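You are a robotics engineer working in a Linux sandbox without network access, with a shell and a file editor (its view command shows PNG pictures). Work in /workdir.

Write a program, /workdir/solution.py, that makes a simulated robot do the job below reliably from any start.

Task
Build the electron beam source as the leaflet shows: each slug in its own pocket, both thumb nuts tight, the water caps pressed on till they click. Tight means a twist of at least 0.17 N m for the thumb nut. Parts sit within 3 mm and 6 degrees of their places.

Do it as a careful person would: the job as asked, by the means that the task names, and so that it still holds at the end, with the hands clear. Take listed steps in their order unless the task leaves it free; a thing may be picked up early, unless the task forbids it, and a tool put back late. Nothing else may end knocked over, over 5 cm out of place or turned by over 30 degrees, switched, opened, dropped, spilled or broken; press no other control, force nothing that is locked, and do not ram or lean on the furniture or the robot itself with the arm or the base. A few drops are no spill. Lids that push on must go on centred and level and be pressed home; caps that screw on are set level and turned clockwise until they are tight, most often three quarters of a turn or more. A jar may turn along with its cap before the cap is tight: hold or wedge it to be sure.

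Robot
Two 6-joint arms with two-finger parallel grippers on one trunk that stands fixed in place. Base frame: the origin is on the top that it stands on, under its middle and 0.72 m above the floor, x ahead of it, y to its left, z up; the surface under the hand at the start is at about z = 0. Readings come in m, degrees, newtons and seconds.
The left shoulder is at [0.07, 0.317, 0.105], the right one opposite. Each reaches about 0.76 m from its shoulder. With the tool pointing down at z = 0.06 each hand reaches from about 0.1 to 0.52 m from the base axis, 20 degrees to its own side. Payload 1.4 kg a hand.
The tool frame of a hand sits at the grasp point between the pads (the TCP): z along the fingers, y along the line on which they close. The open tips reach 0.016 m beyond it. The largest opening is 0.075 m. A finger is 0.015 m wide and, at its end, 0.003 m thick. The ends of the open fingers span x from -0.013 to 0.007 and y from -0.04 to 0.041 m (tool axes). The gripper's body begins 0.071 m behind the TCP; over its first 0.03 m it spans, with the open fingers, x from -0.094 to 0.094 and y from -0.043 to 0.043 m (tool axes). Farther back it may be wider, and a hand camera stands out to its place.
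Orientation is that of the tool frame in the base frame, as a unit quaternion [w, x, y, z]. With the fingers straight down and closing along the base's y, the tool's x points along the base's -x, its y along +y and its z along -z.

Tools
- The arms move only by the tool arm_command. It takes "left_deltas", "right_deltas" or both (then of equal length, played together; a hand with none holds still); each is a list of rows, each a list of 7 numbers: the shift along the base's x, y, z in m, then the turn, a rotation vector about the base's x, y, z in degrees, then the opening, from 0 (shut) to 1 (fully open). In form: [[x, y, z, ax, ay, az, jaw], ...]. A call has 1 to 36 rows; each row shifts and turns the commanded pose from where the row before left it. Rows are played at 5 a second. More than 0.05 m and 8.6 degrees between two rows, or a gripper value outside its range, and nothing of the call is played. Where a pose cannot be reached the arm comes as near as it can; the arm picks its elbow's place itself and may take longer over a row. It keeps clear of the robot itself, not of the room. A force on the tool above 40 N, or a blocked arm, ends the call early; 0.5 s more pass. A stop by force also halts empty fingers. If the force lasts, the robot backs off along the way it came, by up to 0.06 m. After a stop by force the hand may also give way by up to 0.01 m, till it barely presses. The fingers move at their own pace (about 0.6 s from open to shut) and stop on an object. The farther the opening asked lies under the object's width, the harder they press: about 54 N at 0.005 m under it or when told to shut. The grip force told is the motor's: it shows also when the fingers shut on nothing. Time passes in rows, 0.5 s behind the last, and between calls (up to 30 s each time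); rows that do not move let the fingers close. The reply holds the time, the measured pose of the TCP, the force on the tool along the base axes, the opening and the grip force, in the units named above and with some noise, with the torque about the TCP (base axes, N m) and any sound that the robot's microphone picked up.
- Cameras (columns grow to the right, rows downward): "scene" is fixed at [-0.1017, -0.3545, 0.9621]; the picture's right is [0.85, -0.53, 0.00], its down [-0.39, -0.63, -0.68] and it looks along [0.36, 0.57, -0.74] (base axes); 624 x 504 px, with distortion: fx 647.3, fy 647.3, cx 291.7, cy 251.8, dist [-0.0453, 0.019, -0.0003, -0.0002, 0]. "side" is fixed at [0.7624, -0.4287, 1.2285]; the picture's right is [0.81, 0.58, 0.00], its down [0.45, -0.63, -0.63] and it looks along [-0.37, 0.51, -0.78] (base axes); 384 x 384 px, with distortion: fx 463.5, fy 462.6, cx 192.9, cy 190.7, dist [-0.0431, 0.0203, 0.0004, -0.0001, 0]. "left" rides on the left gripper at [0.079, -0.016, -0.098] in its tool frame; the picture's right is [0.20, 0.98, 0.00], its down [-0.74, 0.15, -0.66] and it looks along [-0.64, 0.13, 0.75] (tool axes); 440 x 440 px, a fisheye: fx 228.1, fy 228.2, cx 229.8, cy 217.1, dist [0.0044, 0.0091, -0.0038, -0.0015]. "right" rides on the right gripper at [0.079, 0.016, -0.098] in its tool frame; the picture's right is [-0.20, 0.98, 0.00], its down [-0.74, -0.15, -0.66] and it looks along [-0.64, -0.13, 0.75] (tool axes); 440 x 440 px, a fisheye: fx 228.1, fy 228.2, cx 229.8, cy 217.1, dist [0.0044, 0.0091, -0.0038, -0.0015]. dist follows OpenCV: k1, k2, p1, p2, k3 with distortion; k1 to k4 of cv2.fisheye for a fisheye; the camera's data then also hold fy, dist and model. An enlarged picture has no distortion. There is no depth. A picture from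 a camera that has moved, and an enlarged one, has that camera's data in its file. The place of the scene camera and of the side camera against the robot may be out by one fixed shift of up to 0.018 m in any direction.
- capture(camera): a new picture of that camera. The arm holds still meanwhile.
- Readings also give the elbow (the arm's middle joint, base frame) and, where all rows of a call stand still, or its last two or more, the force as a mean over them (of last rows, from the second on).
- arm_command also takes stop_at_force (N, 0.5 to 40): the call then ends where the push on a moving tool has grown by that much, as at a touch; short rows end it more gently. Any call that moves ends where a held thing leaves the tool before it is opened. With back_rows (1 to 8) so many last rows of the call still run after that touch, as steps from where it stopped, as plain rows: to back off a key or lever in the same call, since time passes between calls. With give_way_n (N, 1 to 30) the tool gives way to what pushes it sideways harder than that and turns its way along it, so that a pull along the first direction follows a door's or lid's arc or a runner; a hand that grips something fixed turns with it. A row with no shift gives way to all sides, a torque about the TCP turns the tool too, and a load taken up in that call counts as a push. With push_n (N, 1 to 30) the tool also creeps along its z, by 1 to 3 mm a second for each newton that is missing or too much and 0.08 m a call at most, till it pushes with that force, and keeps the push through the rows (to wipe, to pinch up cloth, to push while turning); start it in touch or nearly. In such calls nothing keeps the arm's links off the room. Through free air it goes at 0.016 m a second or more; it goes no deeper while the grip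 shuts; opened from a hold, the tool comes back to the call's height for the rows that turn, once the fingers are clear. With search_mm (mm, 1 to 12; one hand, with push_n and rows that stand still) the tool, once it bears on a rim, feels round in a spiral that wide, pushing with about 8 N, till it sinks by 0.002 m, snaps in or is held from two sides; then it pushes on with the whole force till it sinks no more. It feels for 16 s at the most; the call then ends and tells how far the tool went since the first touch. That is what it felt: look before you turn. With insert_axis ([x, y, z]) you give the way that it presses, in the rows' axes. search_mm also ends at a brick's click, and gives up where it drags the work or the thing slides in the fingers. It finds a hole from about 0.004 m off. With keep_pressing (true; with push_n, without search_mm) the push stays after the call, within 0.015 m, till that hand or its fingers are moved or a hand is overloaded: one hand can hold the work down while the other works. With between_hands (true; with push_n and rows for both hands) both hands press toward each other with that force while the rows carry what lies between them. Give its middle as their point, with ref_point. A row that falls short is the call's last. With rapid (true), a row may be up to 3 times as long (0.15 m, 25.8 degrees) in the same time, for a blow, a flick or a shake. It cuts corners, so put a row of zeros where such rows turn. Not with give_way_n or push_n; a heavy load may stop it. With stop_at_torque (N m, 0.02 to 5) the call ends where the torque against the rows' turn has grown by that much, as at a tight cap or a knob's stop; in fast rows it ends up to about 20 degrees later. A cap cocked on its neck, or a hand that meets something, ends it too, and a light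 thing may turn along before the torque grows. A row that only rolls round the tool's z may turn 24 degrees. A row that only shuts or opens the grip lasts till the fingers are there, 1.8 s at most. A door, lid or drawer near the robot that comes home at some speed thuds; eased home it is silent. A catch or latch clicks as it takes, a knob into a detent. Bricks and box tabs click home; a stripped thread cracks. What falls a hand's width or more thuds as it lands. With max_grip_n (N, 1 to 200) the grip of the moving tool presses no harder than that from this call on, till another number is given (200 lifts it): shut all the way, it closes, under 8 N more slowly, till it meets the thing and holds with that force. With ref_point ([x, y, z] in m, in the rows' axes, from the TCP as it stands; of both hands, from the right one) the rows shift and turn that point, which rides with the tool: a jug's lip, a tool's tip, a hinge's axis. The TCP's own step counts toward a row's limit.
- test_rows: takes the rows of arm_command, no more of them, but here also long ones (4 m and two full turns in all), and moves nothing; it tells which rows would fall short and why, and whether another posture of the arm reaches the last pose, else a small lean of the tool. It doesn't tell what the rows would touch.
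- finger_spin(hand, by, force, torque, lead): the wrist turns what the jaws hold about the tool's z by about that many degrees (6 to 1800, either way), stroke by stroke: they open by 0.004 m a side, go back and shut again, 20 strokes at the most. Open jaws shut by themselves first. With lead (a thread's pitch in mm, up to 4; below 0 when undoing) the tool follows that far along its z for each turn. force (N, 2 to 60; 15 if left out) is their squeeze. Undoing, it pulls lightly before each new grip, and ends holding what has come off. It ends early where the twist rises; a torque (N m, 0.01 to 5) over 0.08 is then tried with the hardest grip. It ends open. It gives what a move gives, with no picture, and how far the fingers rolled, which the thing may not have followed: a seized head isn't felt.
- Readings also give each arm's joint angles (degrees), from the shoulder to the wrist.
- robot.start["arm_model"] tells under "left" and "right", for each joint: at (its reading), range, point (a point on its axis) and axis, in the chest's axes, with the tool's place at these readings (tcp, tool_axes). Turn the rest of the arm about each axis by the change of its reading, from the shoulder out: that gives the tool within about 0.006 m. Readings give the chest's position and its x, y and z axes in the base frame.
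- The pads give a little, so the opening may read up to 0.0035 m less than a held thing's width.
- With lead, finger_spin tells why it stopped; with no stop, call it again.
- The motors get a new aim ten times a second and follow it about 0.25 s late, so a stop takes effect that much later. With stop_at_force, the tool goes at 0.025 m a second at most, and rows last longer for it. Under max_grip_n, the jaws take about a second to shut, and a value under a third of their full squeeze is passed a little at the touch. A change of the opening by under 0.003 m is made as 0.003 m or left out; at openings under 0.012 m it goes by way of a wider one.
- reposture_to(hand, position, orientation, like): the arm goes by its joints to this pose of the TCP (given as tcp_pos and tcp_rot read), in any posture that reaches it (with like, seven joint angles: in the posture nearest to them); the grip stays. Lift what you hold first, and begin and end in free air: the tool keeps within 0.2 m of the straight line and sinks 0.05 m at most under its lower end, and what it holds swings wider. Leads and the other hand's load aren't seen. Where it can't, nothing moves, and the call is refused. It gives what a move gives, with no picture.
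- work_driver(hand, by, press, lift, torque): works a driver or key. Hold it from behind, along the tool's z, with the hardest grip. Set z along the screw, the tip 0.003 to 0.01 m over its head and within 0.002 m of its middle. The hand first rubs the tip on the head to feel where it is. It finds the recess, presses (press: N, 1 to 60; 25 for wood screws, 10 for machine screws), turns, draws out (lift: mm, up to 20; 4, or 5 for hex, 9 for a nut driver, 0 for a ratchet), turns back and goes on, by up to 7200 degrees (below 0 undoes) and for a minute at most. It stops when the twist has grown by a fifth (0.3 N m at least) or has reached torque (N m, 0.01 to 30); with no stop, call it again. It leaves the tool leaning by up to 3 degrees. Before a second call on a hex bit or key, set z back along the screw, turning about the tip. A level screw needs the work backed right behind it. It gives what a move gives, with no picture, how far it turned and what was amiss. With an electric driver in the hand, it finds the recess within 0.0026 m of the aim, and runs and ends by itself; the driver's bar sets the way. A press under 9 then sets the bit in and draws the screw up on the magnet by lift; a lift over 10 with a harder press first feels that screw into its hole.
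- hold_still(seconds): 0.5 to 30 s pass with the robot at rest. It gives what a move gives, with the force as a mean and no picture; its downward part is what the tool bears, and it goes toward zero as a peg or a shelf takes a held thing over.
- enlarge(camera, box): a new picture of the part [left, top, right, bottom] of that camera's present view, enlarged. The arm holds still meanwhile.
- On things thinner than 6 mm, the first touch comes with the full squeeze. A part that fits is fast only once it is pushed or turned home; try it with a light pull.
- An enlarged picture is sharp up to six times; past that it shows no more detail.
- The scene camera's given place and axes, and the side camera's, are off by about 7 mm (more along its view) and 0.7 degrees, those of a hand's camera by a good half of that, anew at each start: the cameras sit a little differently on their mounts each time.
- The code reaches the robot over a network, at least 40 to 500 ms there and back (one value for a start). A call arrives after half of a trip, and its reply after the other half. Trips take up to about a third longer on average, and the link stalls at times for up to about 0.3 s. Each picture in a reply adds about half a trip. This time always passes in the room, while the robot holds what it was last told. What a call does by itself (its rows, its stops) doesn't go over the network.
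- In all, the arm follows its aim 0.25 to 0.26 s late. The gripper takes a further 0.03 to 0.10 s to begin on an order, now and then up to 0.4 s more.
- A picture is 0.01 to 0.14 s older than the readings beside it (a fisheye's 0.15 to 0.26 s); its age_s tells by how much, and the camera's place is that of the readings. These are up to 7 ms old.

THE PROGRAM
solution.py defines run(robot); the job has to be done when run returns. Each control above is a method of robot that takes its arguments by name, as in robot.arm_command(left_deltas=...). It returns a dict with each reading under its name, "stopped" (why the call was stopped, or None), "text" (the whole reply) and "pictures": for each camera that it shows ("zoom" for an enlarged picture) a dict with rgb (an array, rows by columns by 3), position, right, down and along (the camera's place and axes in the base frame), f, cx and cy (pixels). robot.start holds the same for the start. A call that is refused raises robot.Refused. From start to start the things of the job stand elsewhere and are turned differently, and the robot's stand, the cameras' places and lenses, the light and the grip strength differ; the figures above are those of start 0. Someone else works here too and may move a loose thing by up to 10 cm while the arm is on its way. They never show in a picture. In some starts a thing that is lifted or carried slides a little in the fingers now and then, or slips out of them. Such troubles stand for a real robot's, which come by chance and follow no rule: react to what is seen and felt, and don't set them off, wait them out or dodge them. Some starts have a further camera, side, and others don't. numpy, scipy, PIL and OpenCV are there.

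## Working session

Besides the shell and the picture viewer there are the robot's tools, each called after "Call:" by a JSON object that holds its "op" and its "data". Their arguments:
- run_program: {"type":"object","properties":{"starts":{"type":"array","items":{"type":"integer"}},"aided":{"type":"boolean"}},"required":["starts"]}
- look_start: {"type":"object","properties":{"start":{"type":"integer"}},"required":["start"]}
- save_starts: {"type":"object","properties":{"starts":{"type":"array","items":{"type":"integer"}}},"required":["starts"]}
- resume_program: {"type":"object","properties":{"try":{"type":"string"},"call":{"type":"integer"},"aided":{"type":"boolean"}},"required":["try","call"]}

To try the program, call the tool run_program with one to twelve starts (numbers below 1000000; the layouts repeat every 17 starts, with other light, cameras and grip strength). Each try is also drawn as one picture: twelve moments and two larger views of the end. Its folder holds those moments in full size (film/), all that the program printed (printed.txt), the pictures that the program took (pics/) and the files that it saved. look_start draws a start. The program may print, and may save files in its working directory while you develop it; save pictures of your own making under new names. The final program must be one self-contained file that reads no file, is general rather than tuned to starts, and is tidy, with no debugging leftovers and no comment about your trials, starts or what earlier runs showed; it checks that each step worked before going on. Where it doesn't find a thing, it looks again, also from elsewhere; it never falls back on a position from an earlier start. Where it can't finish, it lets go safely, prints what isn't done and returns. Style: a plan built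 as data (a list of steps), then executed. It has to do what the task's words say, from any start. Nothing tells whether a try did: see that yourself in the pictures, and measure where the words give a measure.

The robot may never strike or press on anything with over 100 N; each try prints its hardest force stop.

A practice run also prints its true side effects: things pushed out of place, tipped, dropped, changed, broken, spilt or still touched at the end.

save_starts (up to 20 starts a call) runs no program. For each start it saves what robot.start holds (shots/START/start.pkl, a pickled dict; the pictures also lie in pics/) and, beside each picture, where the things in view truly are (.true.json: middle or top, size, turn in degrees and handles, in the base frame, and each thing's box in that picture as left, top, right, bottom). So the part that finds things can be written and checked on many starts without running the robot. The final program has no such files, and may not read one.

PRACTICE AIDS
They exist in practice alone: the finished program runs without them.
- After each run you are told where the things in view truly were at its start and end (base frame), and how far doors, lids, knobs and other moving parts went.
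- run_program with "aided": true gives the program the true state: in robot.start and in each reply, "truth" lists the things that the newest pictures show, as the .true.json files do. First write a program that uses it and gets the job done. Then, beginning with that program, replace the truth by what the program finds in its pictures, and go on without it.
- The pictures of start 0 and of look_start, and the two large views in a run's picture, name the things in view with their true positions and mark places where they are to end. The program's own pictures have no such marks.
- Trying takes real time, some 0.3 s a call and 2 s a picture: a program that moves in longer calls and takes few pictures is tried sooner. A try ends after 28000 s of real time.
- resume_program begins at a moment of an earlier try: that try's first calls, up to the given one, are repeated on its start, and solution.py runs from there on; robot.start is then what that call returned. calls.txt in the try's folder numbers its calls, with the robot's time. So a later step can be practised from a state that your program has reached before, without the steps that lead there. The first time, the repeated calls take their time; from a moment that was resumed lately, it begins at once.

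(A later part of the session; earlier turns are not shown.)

Call:
{"op": "run_program", "data": {"starts": [52,53,56,58,59,60,61,63,64]}}

```text
start 52: the program ran to its end; ended at 1495 s after 900 calls; force stops 0; side effects: none; picture: runs/034_start52/film.png
truly, at the start (base frame, m): crucible liner middle [0.205, -0.057, 0.009], turned 11.0 degrees; copper slug middle [0.407, 0.22, 0.012], turned -86.0 degrees; crucible liner middle [0.486, 0.183, 0.009], turned -22.0 degrees; alumina slug middle [0.199, 0.092, 0.012], turned -80.0 degrees; crucible liner middle [0.269, 0.307, 0.009], turned 16.0 degrees; nitride slug middle [0.34, 0.169, 0.012], turned -175.0 degrees; crucible liner middle [0.265, 0.385, 0.009], turned 85.0 degrees; chromia slug middle [0.45, 0.364, 0.012], turned 158.0 degrees; divider cross middle [0.163, 0.187, 0.026], turned 0.0 degrees; pole piece middle [0.455, -0.155, 0.038], turned -90.0 degrees; pole piece middle [0.455, -0.225, 0.038], turned 90.0 degrees; ceramic insulator middle [0.511, -0.075, 0.009], turned 150.0 degrees; ceramic insulator middle [0.196, -0.16, 0.009], turned -77.0 degrees; emitter block middle [0.534, -0.334, 0.007], turned -166.0 degrees; thumb nut middle [0.274, -0.243, 0.007], turned -67.0 degrees; thumb nut middle [0.218, -0.108, 0.007], turned 94.0 degrees
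truly, at the end (base frame, m): crucible liner middle [0.336, 0.001, 0.052], turned 63.0 degrees; copper slug middle [0.334, 0.05, 0.059], turned -103.0 degrees; crucible liner middle [0.334, 0.05, 0.052], turned 43.0 degrees; alumina slug middle [0.336, -0.001, 0.059], turned 16.0 degrees; crucible liner middle [0.384, 0.05, 0.052], turned 28.0 degrees; nitride slug middle [0.385, 0.0, 0.059], turned 161.0 degrees; crucible liner middle [0.384, -0.001, 0.052], turned 131.0 degrees; chromia slug middle [0.384, 0.051, 0.059], turned 9.0 degrees; divider cross middle [0.361, 0.025, 0.068], turned 90.0 degrees; pole piece middle [0.36, 0.11, 0.045], turned -90.0 degrees; pole piece middle [0.36, -0.06, 0.045], turned -90.0 degrees; ceramic insulator middle [0.252, -0.001, 0.021], turned -178.0 degrees; ceramic insulator middle [0.252, 0.051, 0.021], turned 7.0 degrees; emitter block middle [0.251, 0.025, 0.037], turned -90.0 degrees; thumb nut middle [0.252, 0.051, 0.051], turned -83.0 degrees; thumb nut middle [0.252, -0.001, 0.051], turned 103.0 degrees
missing {} leaflet [223.  -41.4   0.    0.    0.    3.4]
Trouble: the liner is not where it was
all done
cpu 68 calls 900

start 53: the program ran to its end; ended at 1607 s after 959 calls; force stops 0; side effects: none; picture: runs/034_start53/film.png
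truly, at the start (base frame, m): crucible liner middle [0.278, 0.155, 0.009], turned -179.0 degrees; copper slug middle [0.218, 0.085, 0.012], turned -168.0 degrees; crucible liner middle [0.435, 0.247, 0.009], turned -79.0 degrees; alumina slug middle [0.546, 0.275, 0.012], turned -146.0 degrees; crucible liner middle [0.499, -0.083, 0.009], turned -119.0 degrees; nitride slug middle [0.326, 0.28, 0.012], turned -132.0 degrees; crucible liner middle [0.204, 0.246, 0.009], turned -173.0 degrees; chromia slug middle [0.548, 0.21, 0.012], turned -132.0 degrees; divider cross middle [0.392, 0.104, 0.026], turned 137.0 degrees; pole piece middle [0.455, -0.255, 0.038], turned -90.0 degrees; pole piece middle [0.455, -0.325, 0.038], turned 90.0 degrees; ceramic insulator middle [0.543, -0.032, 0.009], turned -19.0 degrees; ceramic insulator middle [0.18, -0.023, 0.009], turned 37.0 degrees; emitter block middle [0.171, -0.223, 0.007], turned 96.0 degrees; thumb nut middle [0.227, -0.505, 0.007], turned -106.0 degrees; thumb nut middle [0.318, -0.455, 0.007], turned 51.0 degrees
truly, at the end (base frame, m): crucible liner middle [0.385, -0.101, 0.052], turned 151.0 degrees; copper slug middle [0.334, -0.051, 0.059], turned -99.0 degrees; crucible liner middle [0.385, -0.049, 0.052], turned -106.0 degrees; alumina slug middle [0.334, -0.1, 0.059], turned 176.0 degrees; crucible liner middle [0.335, -0.099, 0.052], turned -111.0 degrees; nitride slug middle [0.385, -0.1, 0.059], turned 118.0 degrees; crucible liner middle [0.336, -0.05, 0.051], turned 15.0 degrees; chromia slug middle [0.384, -0.049, 0.059], turned -164.0 degrees; divider cross middle [0.36, -0.075, 0.068], turned 90.0 degrees; pole piece middle [0.36, 0.01, 0.045], turned -90.0 degrees; pole piece middle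 [0.36, -0.16, 0.045], turned -90.0 degrees; ceramic insulator middle [0.252, -0.101, 0.021], turned -135.0 degrees; ceramic insulator middle [0.252, -0.049, 0.021], turned 58.0 degrees; emitter block middle [0.252, -0.075, 0.037], turned 89.0 degrees; thumb nut middle [0.252, -0.049, 0.051], turned -19.0 degrees; thumb nut middle [0.252, -0.101, 0.051], turned 129.0 degrees
missing {} leaflet [244.5   2.6   0.    0.    0.    0.9]
Trouble: the right arm did not get there: stopped in row 9 (right hand): the held thing left the tool; the commanded pose is now the measured one
LOST orange slug [-50.3  77.5  79.4]
Trouble: the orange slug does not show well from over it
Trouble: the pole piece has slid in the fingers
all done
cpu 67 calls 959

start 56: the program ran to its end; ended at 1400 s after 864 calls; force stops 0; side effects: none; picture: runs/034_start56/film.png
truly, at the start (base frame, m): crucible liner middle [0.195, 0.189, 0.009], turned 102.0 degrees; copper slug middle [0.195, 0.032, 0.012], turned -55.0 degrees; crucible liner middle [0.385, 0.33, 0.009], turned -67.0 degrees; alumina slug middle [0.517, 0.168, 0.012], turned -144.0 degrees; crucible liner middle [0.27, 0.141, 0.009], turned 177.0 degrees; nitride slug middle [0.419, 0.267, 0.012], turned -65.0 degrees; crucible liner middle [0.134, 0.194, 0.009], turned 73.0 degrees; chromia slug middle [0.508, 0.331, 0.012], turned 66.0 degrees; divider cross middle [0.418, 0.172, 0.026], turned -169.0 degrees; pole piece middle [0.455, -0.205, 0.038], turned -90.0 degrees; pole piece middle [0.455, -0.275, 0.038], turned 90.0 degrees; ceramic insulator middle [0.271, -0.381, 0.009], turned -60.0 degrees; ceramic insulator middle [0.412, -0.149, 0.009], turned 12.0 degrees; emitter block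 middle [0.396, -0.393, 0.007], turned 94.0 degrees; thumb nut middle [0.266, -0.302, 0.007], turned -36.0 degrees; thumb nut middle [0.196, -0.291, 0.007], turned 99.0 degrees
truly, at the end (base frame, m): crucible liner middle [0.385, -0.049, 0.051], turned 65.0 degrees; copper slug middle [0.334, 0.0, 0.059], turned -169.0 degrees; crucible liner middle [0.385, 0.001, 0.052], turned -107.0 degrees; alumina slug middle [0.334, -0.049, 0.059], turned 170.0 degrees; crucible liner middle [0.335, -0.05, 0.051], turned 161.0 degrees; nitride slug middle [0.384, -0.049, 0.059], turned -109.0 degrees; crucible liner middle [0.335, 0.001, 0.051], turned -64.0 degrees; chromia slug middle [0.384, 0.001, 0.059], turned 18.0 degrees; divider cross middle [0.36, -0.025, 0.068], turned -178.0 degrees; pole piece middle [0.36, 0.06, 0.045], turned -90.0 degrees; pole piece middle [0.36, -0.11, 0.045], turned -90.0 degrees; ceramic insulator middle [0.252, 0.001, 0.021], turned 56.0 degrees; ceramic insulator middle [0.252, -0.051, 0.021], turned 164.0 degrees; emitter block middle [0.252, -0.025, 0.037], turned -90.0 degrees; thumb nut middle [0.252, 0.001, 0.051], turned -7.0 degrees; thumb nut middle [0.252, -0.051, 0.051], turned -158.0 degrees
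missing {} leaflet [ 232.7 -113.7    0.     0.     0.    -3.7]
all done
cpu 63 calls 864

start 58: the program ran to its end; ended at 1513 s after 958 calls; force stops 0; side effects: none; picture: runs/034_start58/film.png
truly, at the start (base frame, m): crucible liner middle [0.116, 0.466, 0.009], turned -106.0 degrees; copper slug middle [0.271, 0.474, 0.012], turned 9.0 degrees; crucible liner middle [0.233, 0.415, 0.009], turned 22.0 degrees; alumina slug middle [0.516, 0.55, 0.012], turned -108.0 degrees; crucible liner middle [0.524, 0.291, 0.009], turned 78.0 degrees; nitride slug middle [0.185, 0.51, 0.012], turned -36.0 degrees; crucible liner middle [0.416, 0.614, 0.009], turned -154.0 degrees; chromia slug middle [0.313, 0.599, 0.012], turned -165.0 degrees; divider cross middle [0.359, 0.508, 0.026], turned -173.0 degrees; pole piece middle [0.455, 0.045, 0.038], turned -90.0 degrees; pole piece middle [0.455, -0.025, 0.038], turned 90.0 degrees; ceramic insulator middle [0.191, 0.271, 0.009], turned -119.0 degrees; ceramic insulator middle [0.516, -0.077, 0.009], turned 160.0 degrees; emitter block middle [0.507, 0.122, 0.007], turned -165.0 degrees; thumb nut middle [0.109, -0.02, 0.007], turned -161.0 degrees; thumb nut middle [0.296, 0.084, 0.007], turned 156.0 degrees
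truly, at the end (base frame, m): crucible liner middle [0.385, 0.2, 0.051], turned 158.0 degrees; copper slug middle [0.336, 0.25, 0.059], turned -43.0 degrees; crucible liner middle [0.384, 0.251, 0.051], turned -23.0 degrees; alumina slug middle [0.335, 0.2, 0.059], turned -160.0 degrees; crucible liner middle [0.335, 0.199, 0.052], turned 60.0 degrees; nitride slug middle [0.384, 0.199, 0.059], turned -74.0 degrees; crucible liner middle [0.335, 0.249, 0.052], turned -180.0 degrees; chromia slug middle [0.385, 0.25, 0.059], turned -151.0 degrees; divider cross middle [0.36, 0.225, 0.068], turned -90.0 degrees; pole piece middle [0.36, 0.31, 0.045], turned -90.0 degrees; pole piece middle [0.36, 0.14, 0.045], turned -90.0 degrees; ceramic insulator middle [0.252, 0.251, 0.021], turned 110.0 degrees; ceramic insulator middle [0.252, 0.199, 0.021], turned -159.0 degrees; emitter block middle [0.251, 0.225, 0.037], turned 90.0 degrees; thumb nut middle [0.252, 0.251, 0.051], turned -91.0 degrees; thumb nut middle [0.252, 0.199, 0.051], turned -166.0 degrees
missing {} leaflet [234.1  36.4   0.    0.    0.   -1.4]
all done
cpu 63 calls 958

start 59: the program ran to its end; ended at 1330 s after 918 calls; force stops 0; side effects: none; picture: runs/034_start59/film.png
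truly, at the start (base frame, m): crucible liner middle [0.143, -0.069, 0.009], turned 73.0 degrees; copper slug middle [0.282, 0.099, 0.012], turned 163.0 degrees; crucible liner middle [0.113, 0.165, 0.009], turned -39.0 degrees; alumina slug middle [0.279, 0.29, 0.012], turned 169.0 degrees; crucible liner middle [0.522, 0.057, 0.009], turned 61.0 degrees; nitride slug middle [0.214, -0.059, 0.012], turned 101.0 degrees; crucible liner middle [0.27, 0.047, 0.009], turned 101.0 degrees; chromia slug middle [0.386, 0.107, 0.012], turned -92.0 degrees; divider cross middle [0.487, 0.185, 0.026], turned -19.0 degrees; pole piece middle [0.455, -0.255, 0.038], turned -90.0 degrees; pole piece middle [0.455, -0.325, 0.038], turned 90.0 degrees; ceramic insulator middle [0.182, -0.209, 0.009], turned 77.0 degrees; ceramic insulator middle [0.539, -0.139, 0.009], turned -11.0 degrees; emitter block middle [0.316, -0.424, 0.007], turned -178.0 degrees; thumb nut middle [0.546, -0.434, 0.007], turned -166.0 degrees; thumb nut middle [0.199, -0.5, 0.007], turned 64.0 degrees
truly, at the end (base frame, m): crucible liner middle [0.386, -0.05, 0.051], turned -69.0 degrees; copper slug middle [0.336, -0.05, 0.059], turned 45.0 degrees; crucible liner middle [0.335, -0.049, 0.052], turned -145.0 degrees; alumina slug middle [0.336, -0.1, 0.059], turned 10.0 degrees; crucible liner middle [0.335, -0.099, 0.052], turned 28.0 degrees; nitride slug middle [0.385, -0.1, 0.059], turned -1.0 degrees; crucible liner middle [0.385, -0.101, 0.052], turned 56.0 degrees; chromia slug middle [0.385, -0.051, 0.059], turned 63.0 degrees; divider cross middle [0.359, -0.076, 0.068], turned -90.0 degrees; pole piece middle [0.36, 0.01, 0.045], turned -90.0 degrees; pole piece middle [0.36, -0.16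, 0.045], turned -90.0 degrees; ceramic insulator middle [0.252, -0.049, 0.021], turned -180.0 degrees; ceramic insulator middle [0.252, -0.101, 0.021], turned 9.0 degrees; emitter block middle [0.252, -0.075, 0.037], turned -90.0 degrees; thumb nut middle [0.252, -0.101, 0.051], turned -29.0 degrees; thumb nut middle [0.252, -0.049, 0.051], turned -178.0 degrees
missing {} leaflet [234.6  15.2   0.    0.    0.   -2.2]
Trouble: the hand cannot reach there
all done
cpu 62 calls 918

start 60: the program ran to its end; ended at 1435 s after 1010 calls; force stops 0; side effects: none; picture: runs/034_start60/film.png
truly, at the start (base frame, m): crucible liner middle [0.179, 0.521, 0.009], turned 42.0 degrees; copper slug middle [0.154, 0.409, 0.012], turned -37.0 degrees; crucible liner middle [0.247, 0.352, 0.009], turned -43.0 degrees; alumina slug middle [0.38, 0.544, 0.012], turned 82.0 degrees; crucible liner middle [0.295, 0.608, 0.009], turned 22.0 degrees; nitride slug middle [0.55, 0.425, 0.012], turned -90.0 degrees; crucible liner middle [0.187, 0.196, 0.009], turned 48.0 degrees; chromia slug middle [0.444, 0.555, 0.012], turned -149.0 degrees; divider cross middle [0.387, 0.38, 0.026], turned -38.0 degrees; pole piece middle [0.455, 0.045, 0.038], turned -90.0 degrees; pole piece middle [0.455, -0.025, 0.038], turned 90.0 degrees; ceramic insulator middle [0.405, -0.1, 0.009], turned 39.0 degrees; ceramic insulator middle [0.285, 0.039, 0.009], turned 66.0 degrees; emitter block middle [0.06, -0.115, 0.007], turned -54.0 degrees; thumb nut middle [0.359, -0.092, 0.007], turned -55.0 degrees; thumb nut middle [0.406, 0.103, 0.007], turned 9.0 degrees
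truly, at the end (base frame, m): crucible liner middle [0.384, 0.25, 0.052], turned -34.0 degrees; copper slug middle [0.335, 0.25, 0.059], turned -140.0 degrees; crucible liner middle [0.335, 0.2, 0.051], turned -112.0 degrees; alumina slug middle [0.334, 0.2, 0.059], turned -54.0 degrees; crucible liner middle [0.384, 0.2, 0.052], turned 6.0 degrees; nitride slug middle [0.384, 0.2, 0.059], turned -58.0 degrees; crucible liner middle [0.334, 0.25, 0.052], turned 146.0 degrees; chromia slug middle [0.385, 0.25, 0.059], turned 168.0 degrees; divider cross middle [0.36, 0.225, 0.068], turned 0.0 degrees; pole piece middle [0.36, 0.31, 0.045], turned -90.0 degrees; pole piece middle [0.36, 0.14, 0.045], turned -90.0 degrees; ceramic insulator middle [0.252, 0.199, 0.021], turned 76.0 degrees; ceramic insulator middle [0.252, 0.252, 0.021], turned 22.0 degrees; emitter block middle [0.252, 0.225, 0.037], turned -91.0 degrees; thumb nut middle [0.252, 0.199, 0.051], turned -126.0 degrees; thumb nut middle [0.252, 0.251, 0.051], turned 64.0 degrees
missing {} leaflet [241.2   2.8   0.    0.    0.    0.2]
Trouble: the yellow slug is not where it was
Trouble: the yellow slug has been moved
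all done
cpu 83 calls 1010

start 61: the program ran to its end; ended at 1593 s after 990 calls; force stops 0; side effects: none; picture: runs/034_start61/film.png
truly, at the start (base frame, m): crucible liner middle [0.41, 0.571, 0.009], turned -121.0 degrees; copper slug middle [0.103, 0.505, 0.012], turned 53.0 degrees; crucible liner middle [0.265, 0.577, 0.009], turned 93.0 degrees; alumina slug middle [0.26, 0.456, 0.012], turned -168.0 degrees; crucible liner middle [0.428, 0.3, 0.009], turned 170.0 degrees; nitride slug middle [0.159, 0.188, 0.012], turned -135.0 degrees; crucible liner middle [0.187, 0.406, 0.009], turned -89.0 degrees; chromia slug middle [0.303, 0.418, 0.012], turned -106.0 degrees; divider cross middle [0.425, 0.422, 0.026], turned 34.0 degrees; pole piece middle [0.405, -0.005, 0.038], turned -90.0 degrees; pole piece middle [0.405, -0.075, 0.038], turned 90.0 degrees; ceramic insulator middle [0.172, 0.354, 0.009], turned -107.0 degrees; ceramic insulator middle [0.423, 0.159, 0.009], turned -60.0 degrees; emitter block middle [0.215, 0.03, 0.007], turned 124.0 degrees; thumb nut middle [0.445, 0.066, 0.007], turned 100.0 degrees; thumb nut middle [0.08, 0.125, 0.007], turned 72.0 degrees
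truly, at the end (base frame, m): crucible liner middle [0.284, 0.2, 0.052], turned -76.0 degrees; copper slug middle [0.283, 0.201, 0.059], turned -36.0 degrees; crucible liner middle [0.335, 0.151, 0.052], turned 78.0 degrees; alumina slug middle [0.284, 0.15, 0.059], turned 128.0 degrees; crucible liner middle [0.335, 0.2, 0.052], turned 149.0 degrees; nitride slug middle [0.336, 0.15, 0.059], turned -58.0 degrees; crucible liner middle [0.285, 0.151, 0.051], turned -177.0 degrees; chromia slug middle [0.334, 0.2, 0.059], turned -144.0 degrees; divider cross middle [0.309, 0.176, 0.068], turned 0.0 degrees; pole piece middle [0.31, 0.26, 0.045], turned -90.0 degrees; pole piece middle [0.31, 0.09, 0.045], turned -90.0 degrees; ceramic insulator middle [0.202, 0.149, 0.021], turned 105.0 degrees; ceramic insulator middle [0.202, 0.201, 0.021], turned -152.0 degrees; emitter block middle [0.202, 0.175, 0.037], turned 89.0 degrees; thumb nut middle [0.202, 0.149, 0.051], turned -7.0 degrees; thumb nut middle [0.202, 0.201, 0.051], turned 110.0 degrees
missing {} leaflet [216.7 -62.7   0.    0.    0.   -1.2]
all done
cpu 58 calls 990

start 63: the program ran to its end; ended at 1396 s after 887 calls; force stops 0; side effects: none; picture: runs/034_start63/film.png
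truly, at the start (base frame, m): crucible liner middle [0.142, 0.105, 0.009], turned -169.0 degrees; copper slug middle [0.535, 0.235, 0.012], turned 72.0 degrees; crucible liner middle [0.261, 0.122, 0.009], turned -126.0 degrees; alumina slug middle [0.282, 0.24, 0.012], turned 97.0 degrees; crucible liner middle [0.163, -0.031, 0.009], turned 2.0 degrees; nitride slug middle [0.224, 0.331, 0.012], turned 80.0 degrees; crucible liner middle [0.228, 0.227, 0.009], turned -21.0 degrees; chromia slug middle [0.236, 0.041, 0.012], turned -103.0 degrees; divider cross middle [0.421, 0.159, 0.026], turned -86.0 degrees; pole piece middle [0.455, -0.255, 0.038], turned -90.0 degrees; pole piece middle [0.455, -0.325, 0.038], turned 90.0 degrees; ceramic insulator middle [0.232, -0.2, 0.009], turned 58.0 degrees; ceramic insulator middle [0.181, -0.393, 0.009], turned -7.0 degrees; emitter block middle [0.127, -0.477, 0.007], turned 159.0 degrees; thumb nut middle [0.178, -0.147, 0.007], turned 178.0 degrees; thumb nut middle [0.363, -0.47, 0.007], turned -121.0 degrees
truly, at the end (base frame, m): crucible liner middle [0.385, -0.1, 0.052], turned 141.0 degrees; copper slug middle [0.335, -0.049, 0.059], turned 33.0 degrees; crucible liner middle [0.335, -0.101, 0.051], turned -158.0 degrees; alumina slug middle [0.334, -0.1, 0.059], turned 143.0 degrees; crucible liner middle [0.385, -0.051, 0.051], turned -137.0 degrees; nitride slug middle [0.386, -0.1, 0.059], turned -37.0 degrees; crucible liner middle [0.335, -0.05, 0.051], turned -157.0 degrees; chromia slug middle [0.384, -0.05, 0.059], turned -132.0 degrees; divider cross middle [0.36, -0.075, 0.068], turned -89.0 degrees; pole piece middle [0.36, 0.01, 0.045], turned -90.0 degrees; pole piece middle [0.36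, -0.16, 0.045], turned -90.0 degrees; ceramic insulator middle [0.253, -0.049, 0.021], turned 72.0 degrees; ceramic insulator middle [0.252, -0.101, 0.021], turned 177.0 degrees; emitter block middle [0.252, -0.075, 0.037], turned -90.0 degrees; thumb nut middle [0.252, -0.101, 0.051], turned -168.0 degrees; thumb nut middle [0.252, -0.049, 0.051], turned -52.0 degrees
missing {} leaflet [219.2  47.8   0.    0.    0.    7.6]
Trouble: the red cap does not click
all done
cpu 49 calls 887

start 64: the program ran to its end; ended at 1936 s after 853 calls; force stops 0; side effects: none; picture: runs/034_start64/film.png
truly, at the start (base frame, m): crucible liner middle [0.132, -0.22, 0.009], turned -68.0 degrees; copper slug middle [0.141, 0.222, 0.012], turned 171.0 degrees; crucible liner middle [0.306, 0.291, 0.009], turned -124.0 degrees; alumina slug middle [0.124, 0.07, 0.012], turned -77.0 degrees; crucible liner middle [0.258, 0.083, 0.009], turned -154.0 degrees; nitride slug middle [0.094, 0.146, 0.012], turned 88.0 degrees; crucible liner middle [0.46, 0.207, 0.009], turned 161.0 degrees; chromia slug middle [0.237, 0.217, 0.012], turned 20.0 degrees; divider cross middle [0.405, 0.075, 0.026], turned -119.0 degrees; pole piece middle [0.405, -0.255, 0.038], turned -90.0 degrees; pole piece middle [0.405, -0.325, 0.038], turned 90.0 degrees; ceramic insulator middle [0.506, -0.373, 0.009], turned -39.0 degrees; ceramic insulator middle [0.333, -0.244, 0.009], turned -175.0 degrees; emitter block middle [0.29, -0.403, 0.007], turned 163.0 degrees; thumb nut middle [0.228, -0.217, 0.007], turned 100.0 degrees; thumb nut middle [0.441, -0.19, 0.007], turned -134.0 degrees
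truly, at the end (base frame, m): crucible liner middle [0.285, -0.05, 0.052], turned 107.0 degrees; copper slug middle [0.284, -0.051, 0.059], turned -163.0 degrees; crucible liner middle [0.335, -0.049, 0.051], turned 70.0 degrees; alumina slug middle [0.284, -0.1, 0.059], turned -101.0 degrees; crucible liner middle [0.335, -0.101, 0.051], turned 176.0 degrees; nitride slug middle [0.335, -0.1, 0.058], turned 35.0 degrees; crucible liner middle [0.285, -0.099, 0.052], turned 117.0 degrees; chromia slug middle [0.334, -0.048, 0.059], turned -117.0 degrees; divider cross middle [0.31, -0.076, 0.068], turned 180.0 degrees; pole piece middle [0.405, -0.255, 0.038], turned -90.0 degrees; pole piece middle [0.405, -0.325, 0.038], turned 90.0 degrees; ceramic insulator middle [0.506, -0.373, 0.009], turned -39.0 degrees; ceramic insulator middle [0.333, -0.244, 0.009], turned -175.0 degrees; emitter block middle [0.29, -0.403, 0.007], turned 163.0 degrees; thumb nut middle [0.228, -0.217, 0.007], turned 100.0 degrees; thumb nut middle [0.441, -0.19, 0.007], turned -134.0 degrees
missing {'pole piece': 2, 'insulator': 1} leaflet [ 181.6 -378.4    0.     0.     0.    23.1]
Trouble: the right arm did not get there: row 1 (row 1: the arm would meet the robot's body; short by 0.01 m and 0.0 degrees)
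Trouble: the liner is not where it was
Trouble: the right arm did not get there: row 4 (row 4: the arm would meet the robot's body; short by 0.007 m and 0.0 degrees)
Trouble: the right arm did not get there: row 24 (row 24: the arm would meet the robot's body; short by 0.003 m and 3.0 degrees)
Trouble: the liner sits 0 mm and 5 degrees off
Trouble: no pole piece is found
Trouble: no pole piece is found
Trouble: no pole piece is found
gave up at 9 place the pole piece at x 15, y 85 mm on the plate
cpu 168 calls 853
```

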